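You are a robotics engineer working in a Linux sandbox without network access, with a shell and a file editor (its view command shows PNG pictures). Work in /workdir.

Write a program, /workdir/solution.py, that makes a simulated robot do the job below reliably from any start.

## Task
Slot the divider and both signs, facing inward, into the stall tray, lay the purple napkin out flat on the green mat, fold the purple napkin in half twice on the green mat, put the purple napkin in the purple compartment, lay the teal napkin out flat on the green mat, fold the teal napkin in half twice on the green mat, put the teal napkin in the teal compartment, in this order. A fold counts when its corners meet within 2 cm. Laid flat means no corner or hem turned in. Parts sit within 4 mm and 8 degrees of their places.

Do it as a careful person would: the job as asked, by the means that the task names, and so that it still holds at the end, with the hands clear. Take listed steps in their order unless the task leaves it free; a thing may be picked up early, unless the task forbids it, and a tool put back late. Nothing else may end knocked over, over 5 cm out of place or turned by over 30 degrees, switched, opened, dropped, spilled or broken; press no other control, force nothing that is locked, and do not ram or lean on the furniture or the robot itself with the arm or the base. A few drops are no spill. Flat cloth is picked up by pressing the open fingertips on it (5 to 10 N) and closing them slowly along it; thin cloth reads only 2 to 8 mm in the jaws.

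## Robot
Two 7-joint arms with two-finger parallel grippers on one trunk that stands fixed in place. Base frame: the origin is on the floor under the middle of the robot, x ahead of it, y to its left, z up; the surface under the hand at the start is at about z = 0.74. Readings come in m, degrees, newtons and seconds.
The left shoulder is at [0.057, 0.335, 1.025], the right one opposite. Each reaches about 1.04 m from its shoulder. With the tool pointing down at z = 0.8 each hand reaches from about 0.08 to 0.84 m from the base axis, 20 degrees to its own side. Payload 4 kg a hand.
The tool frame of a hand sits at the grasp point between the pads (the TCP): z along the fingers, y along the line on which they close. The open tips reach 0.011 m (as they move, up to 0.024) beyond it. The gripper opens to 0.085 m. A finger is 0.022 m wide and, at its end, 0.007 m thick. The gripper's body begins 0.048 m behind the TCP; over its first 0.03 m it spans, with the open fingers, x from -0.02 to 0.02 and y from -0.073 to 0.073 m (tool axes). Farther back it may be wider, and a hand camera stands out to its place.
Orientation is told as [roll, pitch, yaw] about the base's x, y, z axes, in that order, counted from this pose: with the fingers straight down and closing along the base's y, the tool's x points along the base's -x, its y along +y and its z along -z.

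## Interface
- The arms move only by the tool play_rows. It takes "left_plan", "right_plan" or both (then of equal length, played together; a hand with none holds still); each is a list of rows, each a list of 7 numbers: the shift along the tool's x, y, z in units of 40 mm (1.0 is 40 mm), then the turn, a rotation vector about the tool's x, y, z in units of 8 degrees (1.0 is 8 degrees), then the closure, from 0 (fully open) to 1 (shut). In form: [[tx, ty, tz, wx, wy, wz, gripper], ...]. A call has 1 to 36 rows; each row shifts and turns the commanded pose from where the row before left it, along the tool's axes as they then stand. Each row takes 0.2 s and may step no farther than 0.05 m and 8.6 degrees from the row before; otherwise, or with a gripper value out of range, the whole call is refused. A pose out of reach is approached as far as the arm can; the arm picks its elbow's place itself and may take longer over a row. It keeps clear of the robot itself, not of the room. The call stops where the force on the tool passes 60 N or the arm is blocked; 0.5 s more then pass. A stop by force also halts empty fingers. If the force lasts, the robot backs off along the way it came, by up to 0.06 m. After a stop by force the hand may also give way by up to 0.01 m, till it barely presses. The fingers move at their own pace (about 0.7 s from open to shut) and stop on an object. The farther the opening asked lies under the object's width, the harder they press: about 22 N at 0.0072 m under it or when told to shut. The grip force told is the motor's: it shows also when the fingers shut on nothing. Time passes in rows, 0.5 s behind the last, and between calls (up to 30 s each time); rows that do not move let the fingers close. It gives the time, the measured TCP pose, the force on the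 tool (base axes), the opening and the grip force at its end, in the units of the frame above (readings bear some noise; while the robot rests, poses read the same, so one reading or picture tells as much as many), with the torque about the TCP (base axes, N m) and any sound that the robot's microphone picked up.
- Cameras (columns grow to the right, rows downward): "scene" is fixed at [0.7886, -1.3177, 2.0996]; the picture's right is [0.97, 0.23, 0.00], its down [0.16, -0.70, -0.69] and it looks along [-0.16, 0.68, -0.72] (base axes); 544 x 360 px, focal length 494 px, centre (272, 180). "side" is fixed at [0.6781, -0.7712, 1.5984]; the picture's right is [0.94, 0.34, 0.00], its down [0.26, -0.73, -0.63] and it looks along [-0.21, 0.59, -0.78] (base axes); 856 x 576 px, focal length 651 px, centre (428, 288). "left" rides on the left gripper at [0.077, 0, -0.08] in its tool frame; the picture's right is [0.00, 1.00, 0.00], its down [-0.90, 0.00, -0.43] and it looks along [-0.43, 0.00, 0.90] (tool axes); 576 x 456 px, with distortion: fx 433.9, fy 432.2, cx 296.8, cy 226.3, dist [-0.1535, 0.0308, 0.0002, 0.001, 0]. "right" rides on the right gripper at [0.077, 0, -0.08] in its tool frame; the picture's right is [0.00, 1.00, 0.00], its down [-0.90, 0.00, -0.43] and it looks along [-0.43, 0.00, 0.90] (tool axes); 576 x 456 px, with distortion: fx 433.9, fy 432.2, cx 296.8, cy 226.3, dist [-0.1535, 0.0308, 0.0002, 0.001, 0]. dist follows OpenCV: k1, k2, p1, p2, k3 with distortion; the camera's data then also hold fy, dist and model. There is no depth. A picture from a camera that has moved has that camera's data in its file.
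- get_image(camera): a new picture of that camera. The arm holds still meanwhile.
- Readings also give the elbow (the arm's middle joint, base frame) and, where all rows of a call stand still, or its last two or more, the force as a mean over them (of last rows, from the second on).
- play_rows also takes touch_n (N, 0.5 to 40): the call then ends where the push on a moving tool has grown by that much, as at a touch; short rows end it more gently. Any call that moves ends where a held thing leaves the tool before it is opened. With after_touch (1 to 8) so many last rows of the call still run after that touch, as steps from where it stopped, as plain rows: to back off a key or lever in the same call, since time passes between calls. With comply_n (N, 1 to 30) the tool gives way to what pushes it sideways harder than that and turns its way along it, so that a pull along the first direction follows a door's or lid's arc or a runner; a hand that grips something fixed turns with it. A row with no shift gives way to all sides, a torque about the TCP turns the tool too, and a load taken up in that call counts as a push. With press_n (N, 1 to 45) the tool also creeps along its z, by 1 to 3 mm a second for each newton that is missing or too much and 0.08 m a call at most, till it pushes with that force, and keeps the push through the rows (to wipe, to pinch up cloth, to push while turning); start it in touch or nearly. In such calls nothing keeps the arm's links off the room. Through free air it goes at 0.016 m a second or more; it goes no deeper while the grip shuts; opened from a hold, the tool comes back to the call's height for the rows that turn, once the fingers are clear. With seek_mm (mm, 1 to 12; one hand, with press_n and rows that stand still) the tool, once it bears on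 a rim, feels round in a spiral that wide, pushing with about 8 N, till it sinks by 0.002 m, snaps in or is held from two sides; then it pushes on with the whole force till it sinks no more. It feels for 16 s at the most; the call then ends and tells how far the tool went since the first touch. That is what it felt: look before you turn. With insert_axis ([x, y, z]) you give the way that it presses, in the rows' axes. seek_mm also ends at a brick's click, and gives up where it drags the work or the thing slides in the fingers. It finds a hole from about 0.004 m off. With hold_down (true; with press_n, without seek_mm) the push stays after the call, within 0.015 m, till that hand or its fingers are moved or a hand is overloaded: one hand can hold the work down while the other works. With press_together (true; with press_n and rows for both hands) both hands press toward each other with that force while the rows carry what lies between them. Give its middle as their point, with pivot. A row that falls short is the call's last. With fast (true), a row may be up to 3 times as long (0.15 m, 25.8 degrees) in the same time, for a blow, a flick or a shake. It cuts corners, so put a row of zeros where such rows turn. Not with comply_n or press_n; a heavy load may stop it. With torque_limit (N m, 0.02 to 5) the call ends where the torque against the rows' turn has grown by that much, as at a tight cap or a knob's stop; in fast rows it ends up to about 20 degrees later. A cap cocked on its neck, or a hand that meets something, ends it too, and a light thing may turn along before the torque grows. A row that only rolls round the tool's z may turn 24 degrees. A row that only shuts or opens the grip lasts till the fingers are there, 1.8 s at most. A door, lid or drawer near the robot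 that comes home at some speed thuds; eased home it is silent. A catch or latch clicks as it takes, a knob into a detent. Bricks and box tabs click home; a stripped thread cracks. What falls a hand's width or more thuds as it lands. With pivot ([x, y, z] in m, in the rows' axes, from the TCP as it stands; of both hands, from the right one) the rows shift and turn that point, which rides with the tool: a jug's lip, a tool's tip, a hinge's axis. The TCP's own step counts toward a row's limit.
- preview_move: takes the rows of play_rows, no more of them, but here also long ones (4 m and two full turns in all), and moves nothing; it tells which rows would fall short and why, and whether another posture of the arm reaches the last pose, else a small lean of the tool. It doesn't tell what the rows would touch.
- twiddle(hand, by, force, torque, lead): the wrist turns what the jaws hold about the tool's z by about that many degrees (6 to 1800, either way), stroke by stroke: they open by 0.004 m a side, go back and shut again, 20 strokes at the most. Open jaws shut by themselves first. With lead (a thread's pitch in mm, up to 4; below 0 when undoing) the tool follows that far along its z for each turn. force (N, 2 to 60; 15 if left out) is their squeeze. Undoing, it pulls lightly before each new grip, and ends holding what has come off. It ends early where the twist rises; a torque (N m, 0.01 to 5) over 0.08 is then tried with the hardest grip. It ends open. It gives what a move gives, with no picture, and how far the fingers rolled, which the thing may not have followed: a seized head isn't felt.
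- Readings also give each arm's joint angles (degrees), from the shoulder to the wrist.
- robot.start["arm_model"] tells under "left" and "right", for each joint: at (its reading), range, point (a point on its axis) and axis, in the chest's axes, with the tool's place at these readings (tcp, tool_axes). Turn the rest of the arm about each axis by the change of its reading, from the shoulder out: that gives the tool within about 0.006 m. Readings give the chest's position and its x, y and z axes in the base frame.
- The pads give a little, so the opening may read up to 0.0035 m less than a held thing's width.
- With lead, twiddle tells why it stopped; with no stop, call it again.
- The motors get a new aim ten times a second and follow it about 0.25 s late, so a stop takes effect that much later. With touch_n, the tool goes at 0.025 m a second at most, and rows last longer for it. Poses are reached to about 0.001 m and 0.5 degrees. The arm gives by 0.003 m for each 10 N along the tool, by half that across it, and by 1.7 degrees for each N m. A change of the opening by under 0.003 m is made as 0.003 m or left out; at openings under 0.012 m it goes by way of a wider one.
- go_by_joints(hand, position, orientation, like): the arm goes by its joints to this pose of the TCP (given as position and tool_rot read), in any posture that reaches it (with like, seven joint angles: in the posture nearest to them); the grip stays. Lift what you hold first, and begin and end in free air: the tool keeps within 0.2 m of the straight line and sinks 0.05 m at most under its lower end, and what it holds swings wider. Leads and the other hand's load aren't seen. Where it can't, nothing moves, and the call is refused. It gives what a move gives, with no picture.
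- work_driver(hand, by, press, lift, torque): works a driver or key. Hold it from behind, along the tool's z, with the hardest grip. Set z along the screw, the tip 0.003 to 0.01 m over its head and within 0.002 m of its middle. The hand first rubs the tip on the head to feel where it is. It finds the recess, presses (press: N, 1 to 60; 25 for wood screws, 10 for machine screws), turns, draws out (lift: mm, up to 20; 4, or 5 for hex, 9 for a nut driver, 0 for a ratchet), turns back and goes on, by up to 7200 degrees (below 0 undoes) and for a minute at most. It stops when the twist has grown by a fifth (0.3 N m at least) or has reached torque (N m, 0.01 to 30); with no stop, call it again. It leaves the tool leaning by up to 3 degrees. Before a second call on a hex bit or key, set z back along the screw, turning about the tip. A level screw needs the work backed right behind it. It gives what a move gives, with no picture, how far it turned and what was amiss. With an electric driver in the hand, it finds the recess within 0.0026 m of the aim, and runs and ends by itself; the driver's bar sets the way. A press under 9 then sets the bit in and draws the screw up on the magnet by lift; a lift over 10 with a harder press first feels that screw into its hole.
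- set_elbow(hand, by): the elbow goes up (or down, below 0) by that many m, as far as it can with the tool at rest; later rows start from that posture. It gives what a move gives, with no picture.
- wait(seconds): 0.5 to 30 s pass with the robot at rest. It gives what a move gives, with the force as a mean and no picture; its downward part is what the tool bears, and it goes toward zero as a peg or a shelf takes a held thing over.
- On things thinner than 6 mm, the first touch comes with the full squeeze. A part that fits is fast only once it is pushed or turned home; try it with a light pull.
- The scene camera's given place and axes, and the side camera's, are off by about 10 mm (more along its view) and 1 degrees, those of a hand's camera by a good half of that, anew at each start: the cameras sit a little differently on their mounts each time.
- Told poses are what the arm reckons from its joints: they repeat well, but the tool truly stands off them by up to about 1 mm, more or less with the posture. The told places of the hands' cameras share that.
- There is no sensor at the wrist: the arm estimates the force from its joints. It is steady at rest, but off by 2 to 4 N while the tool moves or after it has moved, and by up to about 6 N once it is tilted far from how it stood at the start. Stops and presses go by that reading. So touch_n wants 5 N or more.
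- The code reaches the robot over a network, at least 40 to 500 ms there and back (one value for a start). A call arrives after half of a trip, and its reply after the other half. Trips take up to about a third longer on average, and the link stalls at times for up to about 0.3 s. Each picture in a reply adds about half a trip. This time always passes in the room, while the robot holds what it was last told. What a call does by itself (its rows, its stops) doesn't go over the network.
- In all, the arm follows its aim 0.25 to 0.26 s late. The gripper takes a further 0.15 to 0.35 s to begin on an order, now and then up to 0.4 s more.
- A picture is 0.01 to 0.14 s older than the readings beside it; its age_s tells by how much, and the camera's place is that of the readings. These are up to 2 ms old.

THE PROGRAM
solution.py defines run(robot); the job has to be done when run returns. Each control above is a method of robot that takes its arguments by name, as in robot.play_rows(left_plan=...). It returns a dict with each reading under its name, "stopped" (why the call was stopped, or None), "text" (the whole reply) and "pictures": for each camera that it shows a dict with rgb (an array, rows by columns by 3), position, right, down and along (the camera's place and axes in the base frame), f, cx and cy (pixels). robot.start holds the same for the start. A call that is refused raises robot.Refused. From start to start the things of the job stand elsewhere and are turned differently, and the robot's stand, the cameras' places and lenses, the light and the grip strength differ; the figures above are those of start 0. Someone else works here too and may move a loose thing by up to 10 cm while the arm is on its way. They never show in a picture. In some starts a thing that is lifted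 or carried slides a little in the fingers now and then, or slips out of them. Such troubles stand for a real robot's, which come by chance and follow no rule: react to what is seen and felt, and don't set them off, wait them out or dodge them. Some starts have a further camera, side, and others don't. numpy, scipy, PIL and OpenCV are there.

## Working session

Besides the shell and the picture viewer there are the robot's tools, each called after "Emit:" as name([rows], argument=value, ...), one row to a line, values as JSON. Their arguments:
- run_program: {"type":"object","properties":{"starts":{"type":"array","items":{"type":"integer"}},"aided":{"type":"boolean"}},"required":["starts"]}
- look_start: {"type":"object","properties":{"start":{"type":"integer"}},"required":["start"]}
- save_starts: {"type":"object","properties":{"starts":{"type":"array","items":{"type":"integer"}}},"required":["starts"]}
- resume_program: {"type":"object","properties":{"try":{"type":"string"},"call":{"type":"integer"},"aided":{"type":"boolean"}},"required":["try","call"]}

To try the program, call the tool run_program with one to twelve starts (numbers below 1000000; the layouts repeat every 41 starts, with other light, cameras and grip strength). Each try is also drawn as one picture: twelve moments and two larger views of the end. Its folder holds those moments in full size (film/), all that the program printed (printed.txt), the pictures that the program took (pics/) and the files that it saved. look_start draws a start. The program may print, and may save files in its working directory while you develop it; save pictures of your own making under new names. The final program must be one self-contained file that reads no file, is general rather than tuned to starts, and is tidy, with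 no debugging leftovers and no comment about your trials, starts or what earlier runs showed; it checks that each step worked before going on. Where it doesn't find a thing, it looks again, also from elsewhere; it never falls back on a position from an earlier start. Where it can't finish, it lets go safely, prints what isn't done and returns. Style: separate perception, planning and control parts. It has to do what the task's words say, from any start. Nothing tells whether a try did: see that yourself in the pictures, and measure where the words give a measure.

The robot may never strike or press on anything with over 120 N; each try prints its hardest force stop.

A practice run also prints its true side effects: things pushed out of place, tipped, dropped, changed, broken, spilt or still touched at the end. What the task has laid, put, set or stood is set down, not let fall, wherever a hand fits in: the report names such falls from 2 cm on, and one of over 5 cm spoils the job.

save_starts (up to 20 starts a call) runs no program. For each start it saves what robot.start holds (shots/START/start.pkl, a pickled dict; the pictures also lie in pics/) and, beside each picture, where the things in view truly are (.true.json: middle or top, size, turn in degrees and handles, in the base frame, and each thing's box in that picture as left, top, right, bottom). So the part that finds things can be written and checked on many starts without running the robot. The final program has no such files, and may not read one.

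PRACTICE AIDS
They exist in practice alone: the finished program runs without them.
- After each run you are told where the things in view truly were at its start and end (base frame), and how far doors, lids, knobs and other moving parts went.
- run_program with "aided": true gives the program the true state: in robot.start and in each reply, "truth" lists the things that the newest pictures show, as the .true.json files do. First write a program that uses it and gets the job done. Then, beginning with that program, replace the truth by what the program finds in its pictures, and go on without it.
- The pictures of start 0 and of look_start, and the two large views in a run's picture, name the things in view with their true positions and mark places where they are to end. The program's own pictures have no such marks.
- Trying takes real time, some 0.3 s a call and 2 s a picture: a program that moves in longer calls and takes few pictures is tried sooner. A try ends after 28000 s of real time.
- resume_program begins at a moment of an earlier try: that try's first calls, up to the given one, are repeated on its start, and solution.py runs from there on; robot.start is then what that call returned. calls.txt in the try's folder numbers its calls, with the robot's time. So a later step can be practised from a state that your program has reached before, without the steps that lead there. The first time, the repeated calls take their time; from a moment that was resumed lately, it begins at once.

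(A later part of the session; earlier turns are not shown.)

```bash
cd /workdir && sed -n 205,245p src/e_job.py; cat src/d_control.py
```

```text
        if not self.arms.holds(grip.hand):
            raise Dropped(f"the {grip.part.name} has slipped out of the fingers")

    def _lower(self, grip, foot, tilt=0.0, force=8):
        """Go down by feel; gives how far short of that foot point the part has stopped."""
        pose = grip.pose(self.bench.tray, foot, tilt)
        self._check_held(grip)
        self.arms.go(grip.hand, pose, step=0.004, touch_n=force)
        self._check_held(grip)
        return self.arms.pose(grip.hand).point[2] - pose.point[2]

    def _slot_divider(self, grip, play):
        """Tilted, one lower corner goes into its channel, `play` short of the wall, and up to it; then the other."""
        x, tilt, tray = DIVIDER.seat[0], 3.5, self.bench.tray
        if not self._hover(grip, (x, -play, TRAY_RIM + 0.025), tilt):
            return False
        short = self._lower(grip, (x, -play, TRAY_RIM - 0.002), tilt)
        if short > 0.002:
            grip = replace(grip, slid=short + 0.003)
        self.arms.go(grip.hand, *(grip.pose(tray, (x, y, TRAY_RIM - 0.002), tilt) for y in (-play, play)), step=0.004)
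        if self._lower(grip, (x, play, TRAY_RIM - 0.011), tilt, force=10) > 0.003:
            return False
        self.arms.go(grip.hand, grip.pose(tray, (x, play - 0.001, TRAY_RIM - 0.012)), step=0.004)
        return self._lower(grip, (x, play - 0.0015, TRAY_FLOOR - 0.005), force=12) < 0.012

    def _slot_sign(self, grip):
        """Straight down; a foot that lands on the rail feels about for its slot."""
        x, y, z = grip.part.seat
        if not self._hover(grip, (x, y, TRAY_RIM + 0.02)):
            return False
        if self._lower(grip, (x, y, z - 0.004)) < 0.014:
            return True
        before = self.arms.pose(grip.hand)
        self.arms.stay([grip.hand], 2, press_n=10, seek_mm=4, insert_axis=(before.axes.T @ -Z).tolist())
        self._check_held(grip)
        return before.point[2] - self.arms.pose(grip.hand).point[2] > 0.007

    def _seated(self, part):
        bench = self.bench
        bench.seated.append(part)
        if any(is_seated(bench.locate_tray("right"), part, bench.tray) for _ in range(2)):

# ======================================================================================
# Control
# ======================================================================================

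ROWS_PER_CALL = 36
SHIFT_UNIT = 0.04
TURN_UNIT = 8.0
BUMP_FORCE = 25.0
EMPTY_WIDTH = 0.0008
LEAST_YAW = {"left": -30.0, "right": 30.0}


class Dropped(Trouble):
    """What a hand carried is no longer between its fingers."""


class FellShort(Trouble):
    """A hand has stopped short of its aim without running into anything."""


class Arms:
    """Moves the hands through poses and keeps the latest readings."""

    def __init__(self, robot):
        self.robot, self.readings = robot, robot.start
        self.openings = {hand: min(self.width(hand), FULL_OPENING) for hand in HANDS}

    def pose(self, hand):
        axes = Rotation.from_euler("xyz", self.readings[f"{hand}_tool_rot"], degrees=True).as_matrix() @ FINGERS_DOWN
        pose = Pose.from_axes(np.array(self.readings[f"{hand}_position"]), axes, self.openings[hand])
        return replace(pose, yaw=(pose.yaw - LEAST_YAW[hand]) % 360 + LEAST_YAW[hand])

    def width(self, hand):
        return self.readings[f"{hand}_grip_width"]

    def force(self, hand):
        return float(np.linalg.norm(self.readings[f"{hand}_wrist_force"]))

    def holds(self, hand):
        return self.openings[hand] == 0.0 and self.width(hand) > EMPTY_WIDTH

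    def reset_posture(self, hand, pose, outward=0.0):
        like = elbow_up_posture(hand, pose, outward)
        for _ in range(2):
            try:
                self.readings = self.robot.go_by_joints(
                    hand=hand, position=pose.point.tolist(), orientation=[0.0, 0.0, (pose.yaw + 180) % 360 - 180],
                    like=[float(angle) for angle in like])
            except self.robot.Refused:
                self.travel({hand: pose})
            if np.abs(np.array(self.readings[f"{hand}_joint angles"]) - like).max() < 45:
                return

    def move(self, paths, step=0.04, **options):
        """Take hands through their lists of poses, in step with each other. Tells whether a touch ended it."""
        hands = list(paths)
        steps = self._in_steps(paths, step)
        for _ in range(len(steps) // ROWS_PER_CALL + 4):
            self._play(hands, steps[:ROWS_PER_CALL], options)
            played = min(len(steps), ROWS_PER_CALL)
            if self.readings["stopped"]:
                if "touch_n" in options or "seek_mm" in options:
                    return True
                if max(map(self.force, hands)) > BUMP_FORCE + options.get("press_n", 0):
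                    raise Trouble("a hand has run into something")
                played = min(self._nearest_step(hands, steps[:played]) + 1, len(steps) - 1)
            if played == len(steps):
                break
            steps = self._in_steps(dict(zip(hands, zip(*steps[played:]))), step)
        for hand in hands:
            miss = self.pose(hand).point - paths[hand][-1].point
            if np.linalg.norm(miss[:2] if "press_n" in options else miss) > 0.015:
                raise FellShort(f"the {hand} hand does not get to where it is sent")
        return False

    def go(self, hand, *poses, **options):
        return self.move({hand: list(poses)}, **options)

    def travel(self, targets, height=TRAVEL_HEIGHT):
        """Go to poses by way of a height at which the fingers clear all that stands on the table."""
        paths = {}
        for hand, pose in targets.items():
            paths[hand] = [self.pose(hand).raised_to(height), pose.raised_to(height), pose]
        self.move(paths)

    def stay(self, hands, rows=1, opening=None, **options):
        paths = {hand: [self.pose(hand).opened(self.openings[hand] if opening is None else opening)] * rows
                 for hand in hands}
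        return self.move(paths, **options)

    def shift(self, hands, shift, **options):
        return self.move({hand: [self.pose(hand).moved(shift)] for hand in hands}, **options)

    def press_on_table(self, poses, force):
        """From a little above, set the fingertips down at these poses and press."""
        self.move({hand: [pose.moved(height * Z) for height in (0.03, 0.018, 0.008, 0.004)] for hand, pose in poses.items()})
        self.stay(poses, 5, press_n=force)

    def pinch(self, pinches):
        """Press the fingertips on cloth and close them along it; tells whether all hands then hold something."""
        force = max(pinch.force for pinch in pinches.values())
        self.press_on_table({hand: pinch.start for hand, pinch in pinches.items()}, force)
        self.move({hand: pinch.closing(self.pose(hand)) for hand, pinch in pinches.items()}, press_n=force)
        return all(map(self.holds, pinches))

    def set_down(self, hand):
        """Lower what the hand holds until it touches, let go of it and back away."""
        self.shift([hand], (TABLE - self.pose(hand).tips[2]) * Z, step=0.005, touch_n=6)
        self.let_go(hand, 0.04)

    def shut(self, hand):
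        self.stay([hand], opening=0.0)
        self.stay([hand], 2)

    def let_go(self, hand, room):
        """Open the fingers by this much and draw them back."""
        self.stay([hand], 1, opening=min(self.width(hand) + room, FULL_OPENING))
        self.stay([hand], 1)
        self.go(hand, self.pose(hand).backed(0.06), step=0.02)

    def leave_cloth(self, hands):
        """Take the fingertips off the cloth before they open, so that they do not draw it apart."""
        self.shift(hands, 0.003 * Z)
        self.move({hand: [self.pose(hand).opened(0.016).moved(height * Z) for height in (0, 0.04)] for hand in hands},
                  step=0.012)

    def drag(self, hand, end, force):
        """Slide the pressed fingertips over the table to this pose."""
        here = self.pose(hand)
        self.go(hand, *[here] * 3, end.moved(Z * (here.point[2] - end.point[2])), step=0.012, press_n=force)

    def _in_steps(self, paths, step):
        steps, before = [], [self.pose(hand) for hand in paths]
        for poses in zip(*paths.values()):
            count = max(max(np.linalg.norm(b.point - a.point) / step,
                            (abs(b.yaw - a.yaw) + np.linalg.norm(b.lean - a.lean)) / TURN_UNIT)
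                        for a, b in zip(before, poses))
            count = max(1, int(np.ceil(count - 0.01)))
            steps += [[a.toward(b, (i + 1) / count) for a, b in zip(before, poses)] for i in range(count)]
            before = poses
        return steps

    def _play(self, hands, steps, options):
        plans = {}
        for hand, poses in zip(hands, zip(*steps)):
            before, rows = self.pose(hand), []
            for pose in poses:
                shift = before.axes.T @ (pose.point - before.point) / SHIFT_UNIT
                turn = Rotation.from_matrix(before.axes.T @ pose.axes).as_rotvec(degrees=True) / TURN_UNIT
                rows.append([float(v) for v in (*shift, *turn, 1 - pose.opening / FULL_OPENING)])
                before = pose
            plans[f"{hand}_plan"] = rows
        self.readings = self.robot.play_rows(**plans, **options)
        self.openings.update((hand, pose.opening) for hand, pose in zip(hands, steps[-1]))

    def _nearest_step(self, hands, steps):
        """Where in its steps a call was cut short."""
        gaps = [sum(np.linalg.norm(pose.point - self.pose(hand).point) + abs(pose.opening - self.width(hand))
                    + np.linalg.norm(pose.axes - self.pose(hand).axes) * 0.1
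                    for hand, pose in zip(hands, poses)) for poses in steps]
        return int(np.argmin(gaps))


class Cameras:
    """Takes pictures and applies what has been learnt about each camera."""

    def __init__(self, robot):
        self.robot = robot
        self.fixed = [name for name in ("scene", "side") if name in robot.start["pictures"]]
        self.mounts, self.casts, self.loads = {}, {}, {}

    def picture(self, name):
        data = self.robot.get_image(camera=name)["pictures"][name]
        picture = Picture(data, self.mounts.get(name, np.zeros(6)), self.casts.get(name, np.zeros(3)))
        if name in HANDS:
            picture.hide_fingers()
        if name in self.loads:
            picture.hide(picture.from_tool(self.loads[name]))
        return picture
```

```bash
cd /workdir && cat src/c_plan.py
```

```text
# ======================================================================================
# Planning
# ======================================================================================

UPRIGHT = np.zeros(3)
SHOULDERS = {hand: np.array([0.06, 0.335 * SIDE[hand], 1.025]) for hand in HANDS}
WRIST_BEHIND_TCP = 0.31
WRIST_RANGE = (0.25, 0.72)
TRAVEL_HEIGHT = 0.87


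def tool_axes(yaw, lean):
    return Rotation.from_rotvec(np.cross(Z, lean), degrees=True).as_matrix() @ turn_about_z(yaw) @ FINGERS_DOWN


@dataclass(frozen=True)
class Pose:
    """A hand's state. The wrist leans toward `lean`, by as many degrees as that vector is long."""
    point: np.ndarray
    yaw: float
    lean: np.ndarray
    opening: float

    @staticmethod
    def placing(in_tool, at, yaw, lean=UPRIGHT, opening=FULL_OPENING):
        """The pose that brings a point of the tool frame to a place."""
        return Pose(at - tool_axes(yaw, lean) @ in_tool, yaw, lean, opening)

    @staticmethod
    def tips_at(at, yaw, lean=UPRIGHT, opening=FULL_OPENING):
        return Pose.placing(tip_reach(opening) * Z, at, yaw, lean, opening)

    @staticmethod
    def from_axes(point, axes, opening):
        up = -axes[:, 2]
        lean = up * [1, 1, 0] / max(np.hypot(*up[:2]), 1e-9) * np.degrees(np.arccos(min(up[2], 1.0)))
        turn = axes.T @ tool_axes(0.0, lean)
        return Pose(point, float(np.degrees(np.arctan2(turn[1, 0], turn[0, 0])) % 360), lean, opening)

    @property
    def axes(self):
        return tool_axes(self.yaw, self.lean)

    @property
    def tips(self):
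        return self.point + self.axes[:, 2] * tip_reach(self.opening)

    def moved(self, shift):
        return replace(self, point=self.point + shift)

    def backed(self, distance):
        return self.moved(-distance * self.axes[:, 2])

    def raised_to(self, z):
        return self.moved(Z * max(0.0, z - self.point[2]))

    def opened(self, opening):
        return replace(self, opening=opening)

    def toward(self, other, share):
        return Pose(*(a + (b - a) * share for a, b in
                      ((self.point, other.point), (self.yaw, other.yaw), (self.lean, other.lean))), other.opening)


@dataclass(frozen=True)
class Drag:
    """Fingertips pressed on a flat thing, and where they take it."""
    start: Pose
    end: Pose


def in_reach(hand, pose):
    stretch = np.linalg.norm(pose.point - WRIST_BEHIND_TCP * pose.axes[:, 2] - SHOULDERS[hand])
    return WRIST_RANGE[0] <= stretch <= WRIST_RANGE[1]


def rest_pose(hand, mat):
    """Out of the other hand's way and of the scene camera's view."""
    y = max(mat.y, 0.05) + 0.41 if hand == "left" else min(mat.y, 0.0) - 0.5
    return Pose(np.array([0.36, y, 1.05]), 270.0 if hand == "left" else 180.0, UPRIGHT, FULL_OPENING)


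def elbow_up_posture(hand, pose, outward=0.0):
    """Rough joint angles that leave the wrist free to turn either way, with the elbow swung outward by that angle."""
    offset = pose.point - SHOULDERS[hand]
    bearing = np.degrees(np.arctan2(offset[1], offset[0]))
    return [-SIDE[hand] * bearing - 0.6 * outward, 15.0 + outward, -outward, 92.0, 0.6 * outward, 73.0,
            -SIDE[hand] * (pose.yaw - 180 - bearing) - 0.5 * outward]


def view_pose(hand, target, distance, yaw, opening=FULL_OPENING):
    """Puts the target in the middle of what the fingers leave free of the picture; None if out of reach."""
    spot = CAMERA_PLACE + distance * np.array([-0.31, 0.0, 0.95])
    homeward = (SHOULDERS[hand] - target) * [1, 1, 0]
    for angle in sorted(range(-16, 33, 4), key=abs):
        pose = Pose.placing(spot, target, yaw, angle * unit(homeward), opening)
        if in_reach(hand, pose):
            return pose
    return None


def search_spots(near):
    """Places to look down on, which together cover the table's working area; the nearest first."""
    spots = [Place(x, y) for x in (0.42, 0.68) for y in np.arange(-0.5, 0.6, 0.25)]
    return sorted(spots, key=near.distance)


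# ---- The divider and the signs -------------------------------------------------------

PART_YAW = {"left": 90.0, "right": 270.0}
PART_OPENING = 0.024
GRIP_DEPTH = 0.02
CARRY_HEIGHT = 0.83


@dataclass(frozen=True)
class Grip:
    """A hold on an upright part's upper edge. The wrist leans in the part's plane, toward its own y."""
    part: Part
    hand: str
    lean: float
    aside: float = 0.0
    slid: float = 0.0

    def in_tool(self, points):
        """Where points of the part, counted from its foot, lie in the tool frame."""
        tips = np.array([0.0, self.aside, self.part.size[2] - GRIP_DEPTH + self.slid])
        return tip_reach(0.0) * Z + (points - tips) @ tool_axes(PART_YAW[self.hand], self.lean * Y)

    def pose(self, place, foot, tilt=0.0, opening=0.0):
        """The pose for the part's foot at this point of the place's frame, its +y end lowered by `tilt`."""
        return Pose.placing(self.in_tool(np.zeros(3)), place.at(*foot), place.yaw + PART_YAW[self.hand],
                            (self.lean + tilt) * place.axes[:, 1], opening)


def sighted_grip(grip):
    """A fresh grip, near enough to one end of the part for the hand's camera to see that end."""
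    return Grip(grip.part, grip.hand, grip.lean, -SIDE[grip.hand] * max(0.0, grip.part.size[1] / 2 - 0.062))


def way_round_signs(grip, block, tray):
    """Where the divider's foot goes first, in the block's frame, so that it does not pass over the signs."""
    feet = [np.array([DIVIDER.stand[0], np.sign(block.to_own(tray.at())[1]) * y, CARRY_HEIGHT]) for y in (0.18, 0.12, 0.0)]
    return next((foot for foot in feet if in_reach(grip.hand, grip.pose(block, foot))), feet[-1])


def choose_grip(part, block, tray):
    """The most upright grip with which one hand reaches both the part's stand and its seat."""
    for angle in range(0, 45, 4):
        for hand in ("right", "left"):
            grip = Grip(part, hand, angle * SIDE[hand])
            ends = (grip.pose(block, part.stand), grip.pose(tray, part.seat))
            if all(in_reach(hand, pose.moved(0.06 * Z)) for pose in ends):
                return grip
    raise Trouble(f"no hand reaches both the {part.name} and its seat")


# ---- A part that has fallen ----------------------------------------------------------

HAND_OVER_HEIGHT = 0.84
HAND_OVER_LEAN = 45.0


@dataclass(frozen=True)
class Catch:
    """A hold on a fallen part: the open hand as deep as it is to go, and the width that it is to close on."""
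    hand: str
    pose: Pose
    width: float

    def is_like(self, other):
        return np.linalg.norm(self.pose.tips - other.pose.tips) < 0.02 and abs(self.pose.yaw - other.pose.yaw) < 30


@dataclass(frozen=True)
class Shove:
    """A straight stroke of the shut fingertips, either pressed on a fallen part or passing at a set height."""
    hand: str
    start: Pose
    end: Pose
    pressed: bool

    @staticmethod
    def between(start, end, pressed):
        """None where no hand reaches."""
        poses = [Pose.tips_at(spot, 180.0, opening=0.0) for spot in (start, end)]
        hand = next((hand for hand in ("right", "left") if all(in_reach(hand, pose) for pose in poses)), None)
        return hand and Shove(hand, *poses, pressed)


@dataclass(frozen=True)
class Body:
    """A box that stands on the table: the least and the greatest (x, y) in a place's frame, and its top."""
    place: Place
    low: tuple
    high: tuple
    top: float

    def gap(self, points):
        """How far beside it the points lie; 0 for those over or in it."""
        own = self.place.to_own(points)[..., :2]
        return np.linalg.norm(own - np.clip(own, self.low, self.high), axis=-1)


def known_bodies(tray, block, parts):
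    """The tray's floor and walls, the block, and the upright parts, each given as a place and its corners there."""
    (near, far, side), outer, half = TRAY_INSIDE, np.array(TRAY_SIZE) / 2, np.array(BLOCK_SIZE) / 2
    walls = ((-outer, (near, outer[1])), ((far, -outer[1]), outer), (-outer, (outer[0], -side)), ((-outer[0], side), outer))
    return ([Body(tray, -outer, outer, TRAY_FLOOR), Body(block, -half, half, BLOCK_TOP)]
            + [Body(tray, low, high, TRAY_RIM) for low, high in walls]
            + [Body(place, corners[0, :2], corners[-1, :2], corners[-1, 2]) for place, corners in parts])


def is_in_stand(board, part, block):
    x, y, _ = block.to_own(board.middle) - part.stand
    return abs(x) < 0.006 and abs(y) < 0.015 and abs(board.axes[:, 0] @ block.axes[:, 0]) > 0.95


def free_depth(pose, width, bodies, margin):
    """How far beyond this pose the hand can go along its fingers and still close to that width."""
    tip, half = tip_reach(pose.opening), pose.opening / 2
    rims = [(0.011, y, tip) for y in np.linspace(width / 2 + margin + 0.001, half + FINGER_THICKNESS, 4)]
    rims += [(0.011, half + 0.012, tip - 0.02), (0.018, half + 0.028, tip - 0.04), (0.02, half + 0.032, -0.048), (0.02, 0.0, -0.048)]
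    points = np.array([(x * i, y * j, z) for x, y, z in rims for i in (-1, -0.5, 0, 0.5, 1) for j in (-1, 1)])
    depths = np.arange(-0.04, 0.0125, 0.001)
    points = (points + depths[:, None, None] * Z) @ pose.axes.T + pose.point
    blocked = points[..., 2] < TABLE
    for body in bodies:
        blocked |= (body.gap(points) < margin) & (points[..., 2] < body.top)
    return depths[np.argmax(np.r_[blocked.any(axis=1)[1:], True])]


def holds_by_edges(part, board):
    """Ways to take a part between two edges: (spot, across, way in, span, drawback counted as depth lost)."""
    normal, along, up = board.axes.T
    normal, reach = normal * np.sign(normal[2]), part.flank[0][0] - FINGER_WIDTH / 2
    pairs = [(board.middle + y * along, up, part.size[2], 0.03 * abs(y))
             for y in np.linspace(-reach, reach, 2 * int(reach / 0.016) + 1)]
    if part.size[1] < FULL_OPENING:
        pairs.append((board.middle + 0.002 * up, along, part.size[1], -0.002))
    for (spot, across, span, drawback), share in product(pairs, (0.0, 0.5, 1.0)):
        way = -unit(Z + share * (normal - Z))
        askew = abs(across @ way)
        if askew < 0.5 and way @ normal < -0.6 and way[2] < -0.75:
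            yield (spot + way * askew * span / 2, across, way, span * np.sqrt(1 - askew ** 2),
                   drawback + 0.006 * askew + 0.002 * np.hypot(*way[:2]))


def holds_by_faces(part, board):
    """Ways to take a part that stands or leans by its upper edge, in the same form."""
    normal = board.axes[:, 0] * np.sign(board.axes[2, 0])
    if normal[2] > 0.72:
        return
    down = -unit(Z - normal[2] * normal)
    outline, level = part.outline @ board.axes.T, np.cross(normal, down)
    rim = np.linspace(outline, np.roll(outline, 1, axis=0), 40).reshape(-1, 3)
    for aside, share in product(np.linspace((rim @ level).min() + 0.005, (rim @ level).max() - 0.005, 11), (0.0, 0.5, 1.0)):
        way, top = unit(down - share * (Z + down)), (rim @ down)[np.abs(rim @ level - aside) < 0.005].min()
        if abs(way @ normal) < 0.5:
            yield (board.middle + aside * level + (top + 0.008) * down, normal, way, part.size[0],
                   0.003 * normal[2] + 0.004 * abs(way @ normal) + 0.03 * abs(aside))


def plan_catches(part, board, bodies):
    """Unlike holds on a fallen part that leave the fingers room, the best first."""
    rated = []
    for spot, across, way, span, drawback in chain(holds_by_edges(part, board), holds_by_faces(part, board)):
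        closing = unit(across - (across @ way) * way)
        for room in (0.012, 0.007):
            opening = min(span + 2 * room, FULL_OPENING)
            pose = Pose.from_axes(spot - tip_reach(opening) * way, np.c_[np.cross(closing, way), closing, way], opening)
            pose = replace(pose, yaw=(pose.yaw - 100) % 180 + 100)
            hand = next((hand for hand in ("right", "left") if in_reach(hand, pose.backed(0.06))), None)
            depths = np.array([free_depth(pose, span, bodies, margin) for margin in (0.001, 0.004)])
            if hand and depths[0] > -0.008:
                rated.append((np.minimum(depths, 0.005).mean() - drawback + 0.15 * room,
                              Catch(hand, pose.moved(min(depths[0] + 0.003, 0.01) * way), span)))
    catches = []
    for _, catch in sorted(rated, key=lambda pair: -pair[0]):
        if not any(map(catch.is_like, catches)):
            catches.append(catch)
    return catches


def plan_slide(part, board, bodies, goal):
    """The stroke that best takes a part into the open and toward the goal; None if none gains anything."""
    face = board.middle + 0.8 * part.skin()[0] @ board.axes.T
    level = min(board.middle[2] + 0.001, BLOCK_TOP - 0.001)
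    bodies = [body for body in bodies if body.top > max(level, TRAY_FLOOR)]
    lengths, best = np.arange(0.0, 0.3, 0.004), (-0.01, None)
    ways = [goal.axes @ turn_about_z(angle)[:, 0] for angle in range(0, 360, 15)]
    for way in ways + [unit((goal.at() - board.middle) * [1, 1, 0])]:
        shifts = lengths[:, None] * way
        room = np.array([body.gap(board.middle + shifts) for body in bodies])
        clear = np.array([body.gap(face + shifts[:, None]).min(axis=1) > 0 for body in bodies])
        stopped = (room < np.minimum(room[:, :1], 0.026) - 0.002) | (clear[:, :1] & ~clear)
        cost = (np.maximum(0.06 - room, 0).sum(axis=0) + 0.03 * lengths
                + 0.3 * np.linalg.norm((board.middle + shifts - goal.at())[:, :2], axis=1))
        end = np.argmin(np.where(np.cumsum(stopped.any(axis=0)), np.inf, cost))
        slide = Shove.between(board.middle, board.middle + shifts[end], pressed=True)
        if slide and cost[end] - cost[0] < best[0]:
            best = (cost[end] - cost[0], slide)
    return best[1]


def plan_rakes(part, board, bodies):
    """Two strokes down a leaning part's slope: one takes it off what it overhangs, one lets its foot slip away."""
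    normal = board.axes[:, 0] * np.sign(board.axes[2, 0])
    if normal[2] > 0.98:
        return []
    way, outline = unit(normal * [1, 1, 0]), board.middle + part.outline @ board.axes.T
    peak = outline[outline[:, 2] > outline[:, 2].max() - 0.004].mean(axis=0)
    line = np.linspace(peak - 0.02 * way, peak + 0.035 * way, 12)
    line[:, 2] = max([peak[2] - 0.015] + [body.top + 0.002 for body in bodies if body.gap(line).min() < 0.014])
    press = peak + 0.4 * (board.middle - peak)
    return [line[0, 2] < peak[2] and Shove.between(line[0], line[-1], pressed=False),
            normal[2] > 0.5 and Shove.between(press, press + 0.04 * way, pressed=True)]


def plan_remedies(part, board, bodies, goal):
    """What can be done about a fallen part, in the order in which it is to be tried."""
    catches, slide = plan_catches(part, board, bodies), plan_slide(part, board, bodies, goal)
    if board.middle[2] < TRAY_FLOOR + 0.005:
        return list(filter(None, [slide, *catches[:3]]))
    slide = abs(board.axes[2, 0]) > 0.6 and slide
    return list(filter(None, [*catches[:1], *plan_rakes(part, board, bodies), slide, *catches[1:3]]))


def sorting_place(mat):
    """Where a fallen part is laid to be looked at, within reach of both hands."""
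    return mat.shifted(0.0, -0.08)


def lies_ready(board, mat):
    """Whether a part lies on the mat where the left hand can take it as it is."""
    x, y, _ = mat.to_own(board.middle)
    return abs(x) < 0.08 and abs(y) < 0.12


def edge_hold(part, place):
    """The left hand's hold on a flat part, which leaves the middle of its upper edge free.

    Gives the pose, the width between the fingers, and the hand's yaw when that edge points to the right.
    """
    if part is DIVIDER:
        place = replace(place, yaw=(place.yaw - 150) % 180 + 150)
        spot, turn, width = place.at(0.0, -0.05), -90.0, part.size[2]
    else:
        spot, turn, width = place.at(0.002), 0.0, part.size[1]
    yaw = (place.yaw + turn + 30) % 360 - 30
    return Pose.tips_at(spot - 0.004 * Z, yaw, opening=min(width + 0.014, FULL_OPENING)), width, 270.0 + turn


def hand_over(grip, in_left, left_yaw, face_up, place):
    """The poses of both hands at which the right one has this grip on a part whose middle the left holds `in_left`."""
    middle = place.at(z=HAND_OVER_HEIGHT)
    right_yaw = 180.0 if face_up or grip.part is DIVIDER else 360.0
    return (Pose.placing(in_left, middle, left_yaw, HAND_OVER_LEAN * Y, 0.0),
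            Pose.placing(grip.in_tool(grip.part.middle), middle, right_yaw, (HAND_OVER_LEAN - 90) * Y, PART_OPENING))


# ---- The napkins ---------------------------------------------------------------------

DRAG_INSET = 0.01
DRAG_LEAN = 4.0
PINCH_SPREAD = 0.118
FIRST_PINCHES = (0.03, 0.056, 0.085)
CLOTH_RELEASE = 0.014
STOW_X, STOW_DEPTH, STOW_LEAN, JOG_DEPTH, JOG_GAP, F2 = 0.058, 0.04, 25, 0.004, 0.009, 15


@dataclass(frozen=True)
class Pinch:
    """Open fingertips pressed on cloth, which close along it by `pace` in each row until `gap` is left.

    With `pin`, the hand follows so that the finger on that side stays where it is.
    """
    start: Pose
    force: float
    pace: float = FULL_OPENING
    gap: float = 0.0
    pin: tuple = (0.0, 0.0, 0.0)

    def closing(self, pressed):
        wide = self.start.opening
        openings = [wide] * 3 + list(np.arange(wide - self.pace, self.gap + 0.003, -self.pace)) + [self.gap] * 5
        return [pressed.opened(now).moved(np.array(self.pin) * (wide - before) / 2)
                for before, now in zip(openings, openings[1:])]

    @property
    def end(self):
        return self.closing(self.start)[-1]


def fold_place(mat):
    """Where a napkin is laid out: on the mat, as near as may be to the middle between the shoulders."""
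    return mat.shifted(-0.01, -np.clip(mat.y, -0.05, 0.06))


def next_drag(napkin, goal):
    """The next pull at the leading hem, first into the goal's lane and then along it; None once there."""
    x, y, _ = goal.to_own(napkin.at())
    if abs(x) < 0.014 and abs(y) < 0.02 and abs(napkin.yaw - goal.yaw) < 4:
        return None
    if abs(x) > max(0.014, min(0.045, 0.3 * abs(y))):
        lead, yaw = -np.sign(x) * X, 180.0
        end = goal.shifted(np.sign(x) * min(0.022, 0.1 * abs(y)), y)
    else:
        lead, yaw, end = (-Y if y > 0 else Y), 270.0, goal
    poses = (Pose.tips_at(place.at(*lead[:2] * (NAPKIN / 2 - DRAG_INSET)), place.yaw + yaw, -DRAG_LEAN * place.axes @ lead)
             for place in (napkin, end))
    return Drag(*poses)


def middle_pinches(packet):
    """Across a napkin folded once: a light tuck at its crease, which starts a ridge in both layers, and the hold."""
    near, far = packet.span_x(0.0)
    tuck = packet.place.at(far - 0.018, np.mean(packet.span_y(far - 0.03, 0.008)) + 0.001)
    hold = packet.place.at(near + 0.063, np.mean(packet.span_y(near + 0.038)) + 0.001)
    yaw = packet.place.yaw + 180
    return (Pinch(Pose.tips_at(tuck, yaw, opening=0.03), 12, gap=0.016),
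            Pinch(Pose.tips_at(hold, yaw, opening=0.057), F2, pace=0.012))


def crease_pinch(packet):
    """One finger pins a napkin folded twice; the other pushes the second crease up against it."""
    x = packet.span_x(0.03)[0] + STOW_X
    opening = STOW_DEPTH + 0.008
    spot = packet.place.at(x, packet.span_y(x)[0] - 0.008 + opening / 2)
    return Pinch(Pose.tips_at(spot, packet.place.yaw + 180, opening=opening), 10, 0.006, pin=packet.place.axes[:, 1])


def corner_pinch(packet, floor, room=np.inf):
    """Nudges the loose corners together from both sides, within walls that far from the packet's frame."""
    corners = packet.corners() @ turn_about_z(45)
    middle = turn_about_z(45) @ (corners.min(axis=0) + corners.max(axis=0)) / 2 - JOG_DEPTH * OPEN_CORNER
    free = np.sqrt(2) * (room - max(-middle[0], middle[1])) - FINGER_WIDTH / 2 - FINGER_THICKNESS
    for angle in range(0, 25, 2):
        spot = packet.place.at(*middle[:2], floor + FINGER_WIDTH / 2 * np.sin(np.radians(angle)))
        start = Pose.tips_at(spot, packet.place.yaw + 135, -angle * packet.place.axes @ OPEN_CORNER, min(0.06, 2 * free))
        if free > 0.012 and in_reach("right", start):
            return Pinch(start, 5, 0.008, JOG_GAP)
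    return None


def fold_path(pinch, over, way, yaw, lean):
    """From a pinch on the middle line: lift till both halves hang, then lay them down by trailing their hems.

    Gives stages, each as poses and a step; the ramp begins above `over` and runs along `way`.
    """
    hanging = NAPKIN / 2 - pinch.start.opening / 2 + 0.006

    def pose(along, height, angle=lean, opening=0.0):
        return Pose.tips_at(over + along * way + height * Z, yaw, angle * way, opening)

    return [([pinch.end.raised_to(TABLE + hanging + 0.046)], 0.015),
            ([pose(0.0, hanging + 0.022)] * 3, 0.02),
            ([pose(0.0, hanging + 0.008), pose(0.13, hanging - 0.04), pose(0.24, 0.008)], 0.012),
            ([pose(0.24, 0.008, opening=CLOTH_RELEASE), pose(0.265, 0.012, opening=CLOTH_RELEASE)], 0.007),
            ([pose(0.27, 0.04, lean / 2, CLOTH_RELEASE), pose(0.265, 0.13, 0.0, CLOTH_RELEASE)], 0.03)]


def stow_path(pinch, tray, colour):
    """From a pinch by the second crease: lift, come in over the compartment's near wall and lay the packet down."""
    def pose(y, height, opening=0.0):
        spot = tray.at(COMPARTMENT_X[colour] + STOW_X - 0.055, y + STOW_DEPTH - 0.04, TABLE + height)
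        return Pose.tips_at(spot, tray.yaw + 180, -STOW_LEAN * tray.axes[:, 1], opening)

    down = pose(-0.046, 0.014, CLOTH_RELEASE)
    return [([pinch.end.raised_to(TABLE + 0.174)], 0.015),
            ([pose(0.14, 0.13)], 0.02),
            ([pose(0.07, 0.115), pose(0.02, 0.06), pose(-0.031, 0.04), pose(-0.046, 0.014)], 0.012),
            ([down, down.backed(0.045)], 0.007)]
```

```bash
cd /workdir && sed -n 1,330p src/b_see.py
```

```text
# ======================================================================================
# Perception
# ======================================================================================

# Weights on log(R, G, B) that tell a surface from what lies around it.
GREENER = np.array([-1.0, 1.0, 0.0])
REDDER = np.array([1.0, 0.0, 0.0])
BLUER = np.array([-1.0, 0.0, 1.0])
MORE_PURPLE = np.array([0.0, -1.0, 1.0])
LESS_GREEN = np.array([1.0, -2.0, 1.0])
BRIGHTER = np.ones(3) / 3
DARK_LEVEL = 15.0


class Picture:
    """One picture with the camera's projection, corrected by the camera's true seat on its mount."""

    def __init__(self, data, mount=np.zeros(6), cast=np.zeros(3)):
        self.rgb = np.asarray(data["rgb"], np.float32)
        self.log = (np.log(self.rgb + DARK_LEVEL) - cast).astype(np.float32)
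        self.told_place = np.array(data["position"], float)
        self.told_axes = np.array([data["right"], data["down"], data["along"]], float).T
        self.focal = np.array([data["f"], data.get("fy", data["f"])], float)
        self.centre = np.array([data["cx"], data["cy"]], float)
        self.distortion = np.array(data.get("dist", np.zeros(5)), float)
        self.clear = np.ones(self.rgb.shape[:2], np.uint8)
        self.set_mount(mount)

    def set_mount(self, mount):
        self.place = self.told_place + self.told_axes @ mount[:3]
        self.axes = self.told_axes @ Rotation.from_rotvec(mount[3:]).as_matrix()

    def hide_fingers(self):
        """Leave out the dark shapes that reach in from the lower border of a hand's picture."""
        value = cv2.GaussianBlur(self.rgb, (0, 0), 1.5).max(axis=2)
        half = len(value) // 2
        dark = (value < 0.42 * np.median(value[:half])).astype(np.uint8)
        dark[:half] = 0
        dark = cv2.morphologyEx(dark, cv2.MORPH_OPEN, np.ones((7, 7), np.uint8))
        _, labels = cv2.connectedComponents(dark)
        fingers = np.isin(labels, labels[-1][labels[-1] > 0]).astype(np.uint8)
        self.clear = 1 - cv2.dilate(fingers, np.ones((45, 71), np.uint8))

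    def hide(self, points, margin=15):
        """Leave out what a body with these corners covers."""
        hull = cv2.convexHull(self.project(points).astype(np.int32))
        cv2.fillConvexPoly(self.clear, hull, 0)
        cv2.polylines(self.clear, [hull], True, 0, 2 * margin)

    def from_tool(self, points):
        """Base-frame places of points that are given in the tool frame of this camera's hand."""
        sin, cos = np.sin(np.radians(CAMERA_TILT)), np.cos(np.radians(CAMERA_TILT))
        camera_axes = np.array([[0, 1, 0], [-cos, 0, -sin], [-sin, 0, cos]]).T
        return (points - CAMERA_PLACE) @ camera_axes @ self.told_axes.T + self.told_place

    def project(self, points):
        seen = (points - self.place) @ self.axes
        depth = np.maximum(seen[..., 2], 1e-3)
        x, y = seen[..., 0] / depth, seen[..., 1] / depth
        r2 = np.minimum(x * x + y * y, 1.5)
        k1, k2, p1, p2, k3 = self.distortion
        gain = 1 + r2 * (k1 + r2 * (k2 + r2 * k3))
        bent = np.stack([x * gain + 2 * p1 * x * y + p2 * (r2 + 2 * x * x),
                         y * gain + p1 * (r2 + 2 * y * y) + 2 * p2 * x * y], axis=-1)
        return bent * self.focal + self.centre

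    def read(self, pixels, with_fingers=False):
        """Log colours at a grid of pixels, and where they are to be trusted."""
        u, v = pixels[..., 0].astype(np.float32), pixels[..., 1].astype(np.float32)
        clear = np.ones_like(self.clear) if with_fingers else self.clear
        seen = cv2.remap(clear[:-1, :-1], u - 0.5, v - 0.5, cv2.INTER_NEAREST) > 0
        return cv2.remap(self.log, u, v, cv2.INTER_LINEAR, borderMode=cv2.BORDER_REPLICATE), seen


class TopView:
    """A picture redrawn as a map of a level plane: rows run along the place's x, columns along its y."""

    def __init__(self, picture, place, size, cell, z=TABLE):
        self.place, self.cell = place, cell
        self.xs, self.ys = (np.arange(-round(s / 2 / cell), round(s / 2 / cell) + 1) * cell for s in size)
        x, y = np.meshgrid(self.xs, self.ys, indexing="ij")
        self.points = place.to_base(np.stack([x, y, np.full_like(x, z)], axis=-1))
        self.log, self.seen = picture.read(picture.project(self.points))

    def tints(self):
        """Green over red, blue over green, and brightness."""
        log = cv2.GaussianBlur(self.log, (0, 0), 1.0)
        return log @ GREENER, log @ MORE_PURPLE, log @ BRIGHTER

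    def best_match(self, patches, yaws, rim=0.02):
        """Best place and its score (up to 1) for rectangles, each given as (mask, x offset, size)."""
        reach = max(abs(offset) + np.hypot(*size) / 2 for _, offset, size in patches) + 2 * rim
        steps = np.arange(-int(reach / self.cell), int(reach / self.cell) + 1) * self.cell
        grid = np.stack(np.meshgrid(steps, steps, indexing="ij"), axis=-1)
        best = (-np.inf, None)
        for yaw in yaws:
            own = grid @ turn_about_z(yaw)[:2, :2]
            score = 0
            for mask, offset, size in patches:
                beyond = np.max(np.abs(own - [offset, 0]) - np.array(size) / 2, axis=-1)
                inside = np.clip(0.5 - beyond / self.cell, 0, 1)
                around = (beyond < rim) * (1 - inside)
                kernel = (inside / inside.sum() - 0.5 * around / around.sum()).astype(np.float32)
                field = np.where(self.seen, mask, 0.4).astype(np.float32)
                score = score + cv2.filter2D(field, -1, kernel, borderType=cv2.BORDER_CONSTANT) / len(patches)
            i, j = np.unravel_index(np.argmax(score), score.shape)
            if score[i, j] > best[0]:
                best = (float(score[i, j]), Place(*self.points[i, j, :2], self.place.yaw + yaw))
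        return best[1], best[0]


@dataclass
class Marks:
    """Points on the edges or drawn lines of a thing, in its own frame."""
    points: np.ndarray
    along: np.ndarray
    outward: np.ndarray
    weights: np.ndarray

    @staticmethod
    def line(start, end, outward, weights, spacing=0.008):
        start, end = np.array(start, float), np.array(end, float)
        length = np.linalg.norm(end - start)
        points = np.linspace(start, end, int(length / spacing) + 2)
        return Marks(points, *(np.tile(v, (len(points), 1)) for v in ((end - start) / length, outward, weights)))

    @staticmethod
    def outline(size, z, weights, x=0.0, margin=0.008, spacing=0.008):
        sides = []
        for outward, along, depth, length in ((X, Y, *size), (-X, Y, *size), (Y, X, *size[::-1]), (-Y, X, *size[::-1])):
            middle, half = np.array([x, 0, z]) + outward * depth / 2, along * (length / 2 - margin)
            sides.append(Marks.line(middle - half, middle + half, outward, weights, spacing))
        return Marks.join(sides)

    @staticmethod
    def join(parts):
        return Marks(*(np.concatenate([getattr(p, name) for p in parts])
                       for name in ("points", "along", "outward", "weights")))

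    def only(self, keep):
        return Marks(self.points[keep], self.along[keep], self.outward[keep], self.weights[keep])


@dataclass
class Sighting:
    """Where marks were found in a picture, and the direction across them there."""
    picture: Picture
    marks: Marks
    pixels: np.ndarray
    across: np.ndarray
    scale: np.ndarray

    def misfit(self, to_base):
        """Pixels by which the marks, so placed, lie outside of where they were found."""
        return np.sum((self.picture.project(to_base(self.marks.points)) - self.pixels) * self.across, axis=1)


def sight(picture, marks, to_base, reach, least=0.2, drawn=False, smear=3, with_fingers=False):
    """Search across each mark for the strongest colour step, or for a bright drawn line."""
    pixels = picture.project(to_base(marks.points))
    along = picture.project(to_base(marks.points + 0.001 * marks.along)) - pixels
    along /= np.linalg.norm(along, axis=1, keepdims=True) + 1e-9
    across = along[:, ::-1] * [1, -1]
    scale = np.sum((picture.project(to_base(marks.points + 0.001 * marks.outward)) - pixels) * across, axis=1) / 0.001
    across, scale = across * np.sign(scale)[:, None], np.abs(scale)
    height, width = picture.clear.shape
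    keep = np.all((pixels > -40) & (pixels < [width + 40, height + 40]), axis=1) & (scale > 100)
    marks, pixels, along, across, scale = marks.only(keep), pixels[keep], along[keep], across[keep], scale[keep]
    if not keep.any():
        return Sighting(picture, marks, pixels, across, scale)

    flank = 8
    steps = np.arange(-int(2 * reach * scale.max()) - flank - 2, int(2 * reach * scale.max()) + flank + 3) * 0.5
    line = pixels[:, None] + steps[None, :, None] * across[:, None]
    profile, seen = 0, True
    for shift in range(-smear, smear + 1):
        log, clear = picture.read(line + shift * along[:, None], with_fingers)
        profile, seen = profile + np.einsum("ijk,ik->ij", log, marks.weights) / (2 * smear + 1), seen & clear
    seen = cv2.erode(seen.astype(np.uint8), np.ones((1, 2 * flank + 1), np.uint8), borderValue=0) > 0
    seen &= np.abs(steps) <= reach * scale[:, None] + 0.5
    response = -gaussian_filter1d(profile, 2.0, axis=1, order=2 if drawn else 1, mode="nearest")
    peak = np.clip(np.argmax(np.where(seen, response, -np.inf), axis=1), flank, len(steps) - flank - 1)
    rows = np.arange(len(peak))
    before, top, after = (response[rows, peak + k] for k in (-1, 0, 1))
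    inner, outer = profile[rows, peak - flank + 2], profile[rows, peak + flank - 2]
    contrast = profile[rows, peak] - np.maximum(inner, outer) if drawn else inner - outer
    found = seen[rows, peak] & (top >= before) & (top >= after) & (contrast > least)
    offset = steps[peak] + 0.25 * (before - after) / np.minimum(before - 2 * top + after, -1e-9)
    return Sighting(picture, marks.only(found), (pixels + offset[:, None] * across)[found], across[found], scale[found])


def share_seen(picture, marks, place, reach):
    """The share of a thing's edges in view that show within reach of this place."""
    around = marks.points + marks.outward * np.array([-1, 1])[:, None, None] * (reach + 0.004)
    in_view = picture.read(picture.project(place.to_base(around)))[1].all(axis=0)
    return (len(sight(picture, marks.only(in_view), place.to_base, reach).scale) + 1) / (in_view.sum() + 1)


def still_there(picture, marks, place):
    return share_seen(picture, marks, place, 0.004) >= 0.4


def fit_place(picture, marks_at, guess, reaches, least=0.2):
    """Refine a place from edges. Gives it with the number of marks that bear it out both in x and in y."""
    place = guess
    for reach in reaches:
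        marks = marks_at(place)
        found = sight(picture, marks, place.to_base, reach, least)
        start = np.array([place.x, place.y, place.yaw])

        def misfit(v):
            return np.r_[found.misfit(Place(*v).to_base), (v - start) * [30, 30, 0.05]]

        fit = least_squares(misfit, start, loss="cauchy", f_scale=max(0.7, 250 * reach), x_scale=[0.001, 0.001, 0.5])
        place = Place(*fit.x)
    agree = np.abs(found.marks.outward[np.abs(fit.fun[:-3]) < 0.001 * found.scale]).sum(axis=0)
    return place, int(min(agree[:2]))


# ---- The mat, and the hand cameras' calibration on it --------------------------------

MAT_TINT = (0.34, -0.16)
MAT_EDGES = Marks.outline(MAT_SIZE, TABLE, BLUER)
MAT_LINES = Marks.join(
    [Marks.line([i * MAT_GRID, -0.175, TABLE], [i * MAT_GRID, 0.175, TABLE], X, BRIGHTER, 0.051) for i in range(-3, 4)]
    + [Marks.line([-0.125, j * MAT_GRID, TABLE], [0.125, j * MAT_GRID, TABLE], Y, BRIGHTER, 0.051) for j in range(-4, 5)])


def mat_mask(view):
    green, blue, _ = view.tints()
    return (green > 0.14) & (green < 0.55) & (blue < -0.02) & (blue < 0.1 - 0.4 * green)


def find_mat(picture, around, span):
    view = TopView(picture, around, span, 0.005)
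    mat, score = view.best_match([(mat_mask(view), 0.0, MAT_SIZE)], np.arange(-20, 21, 2))
    return mat if score > 0.4 else None


def colour_cast(picture, mat):
    """What has to come off this camera's log colours for the mat to show its usual tint."""
    view = TopView(picture, mat, (0.24, 0.24), 0.004)
    green, blue, _ = (np.median(tint[view.seen]) for tint in view.tints())
    return np.array([MAT_TINT[0] - green, 0.0, blue - MAT_TINT[1]])


def finger_marks(opening):
    """The outline of both open fingertips, in the tool frame."""
    tip, edge, lines = 0.0105, 0.0096, []
    for side in (-1, 1):
        pad = side * opening / 2
        lines += [Marks.line([edge, pad + side * 0.0025, tip], [edge, pad + side * 0.0045, tip], Z, -BRIGHTER, 0.0002),
                  Marks.line([-0.006, pad, tip], [0.006, pad, tip], -side * Y, -BRIGHTER, 0.002),
                  Marks.line([-edge, pad, tip - 0.02], [-edge, pad, tip - 0.005], -side * Y, -BRIGHTER, 0.002)]
    return Marks.join(lines)


def calibrate(turned, close, mat, opening):
    """A hand camera's seat on its mount, and the mat's place.

    `turned` are pictures of the mat between which only the wrist has turned; `close` shows
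    the open fingers in front of the mat.
    """
    def mat_to_base(v):
        lean = Rotation.from_rotvec([v[9], v[10], 0]).as_matrix()
        return lambda points: Place(*v[6:9]).to_base((points - TABLE * Z) @ lean.T + TABLE * Z)

    prior = np.r_[np.zeros(6), mat.x, mat.y, mat.yaw, np.zeros(2)]
    doubt = np.array([0.01] * 3 + [0.02] * 3 + [1, 1, 100] + [0.001, 0.001])
    values = prior
    for reach in (0.045, 0.02, 0.008, 0.004, 0.003, 0.002):
        on_mat = [sight(p, MAT_EDGES, mat_to_base(values), reach, 0.35) for p in turned]
        on_tool = []
        if reach < 0.005:
            on_mat += [sight(p, MAT_LINES, mat_to_base(values), reach, 0.025, drawn=True, smear=20) for p in turned]
        if reach < 0.01:
            on_tool = [sight(close, finger_marks(opening), close.from_tool, 0.004, 0.2, with_fingers=True)]

        def misfit(v):
            for picture in turned + [close]:
                picture.set_mount(v[:6])
            return np.concatenate([s.misfit(mat_to_base(v)) for s in on_mat]
                                  + [s.misfit(close.from_tool) for s in on_tool] + [(v - prior) / doubt])

        values = least_squares(misfit, values, loss="cauchy", f_scale=max(0.6, 150 * reach),
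                               x_scale=np.minimum(doubt, [0.01] * 8 + [1] * 3)).x
    agree = np.abs(misfit(values)) < 1.0
    if agree.sum() < max(250, 0.7 * len(agree)):
        return None
    return values[:6], Place(*values[6:9])


# ---- The tray and the block ----------------------------------------------------------

FELT_WEIGHTS = {"purple": MORE_PURPLE, "teal": BLUER}


def find_tray(picture, around, span):
    view = TopView(picture, around, span, 0.005, TRAY_FLOOR)
    green, blue, _ = view.tints()
    masks = {"purple": (blue > 0.12) & (green < 0), "teal": (green > 0.4) & (green + blue > 0.36)}
    tray, score = view.best_match([(masks[c], FELT_X[c], FELT_SIZE) for c in masks], np.arange(-30, 31, 3), rim=0.012)
    return tray if score > 0.4 else None


def felt_marks(picture, tray, divided):
    """The felts' outlines as this camera sees them: where a wall hides an edge, that wall's upper edge."""
    eye, parts = tray.to_own(picture.place), []
    near, far, side = TRAY_INSIDE
    for colour, x in FELT_X.items():
        marks = Marks.outline(FELT_SIZE, TRAY_FLOOR, FELT_WEIGHTS[colour], x, margin=0.012, spacing=0.005)
        walls = [(-X, -near, TRAY_RIM), (X, far, TRAY_RIM), (Y, side, TRAY_RIM), (-Y, side, TRAY_RIM)]
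        if divided:
            inward = X * np.sign(DIVIDER.seat[0] - x)
            walls.append((inward, inward @ DIVIDER.seat - DIVIDER.size[0] / 2, DIVIDER.seat[2] + DIVIDER.size[2]))
        keep = np.ones(len(marks.points), bool)
        for outward, distance, top in walls:
            crossing = marks.points + (eye - marks.points) * ((top - marks.points[:, 2:]) / (eye[2] - marks.points[:, 2:]))
            hidden = crossing @ outward - distance
            behind = (hidden > 0) & (marks.outward @ outward > 0.5)
            marks.points[behind] = (crossing - hidden[:, None] * outward)[behind]
            keep &= (hidden < -0.003) | (marks.outward @ outward > 0.5)
        parts.append(marks.only(keep))
    return Marks.join(parts)


def fit_tray(picture, guess, divided):
    tray, support = fit_place(picture, partial(felt_marks, picture, divided=divided), guess, (0.009, 0.004, 0.002), 0.35)
    return tray if support >= 12 else None
```

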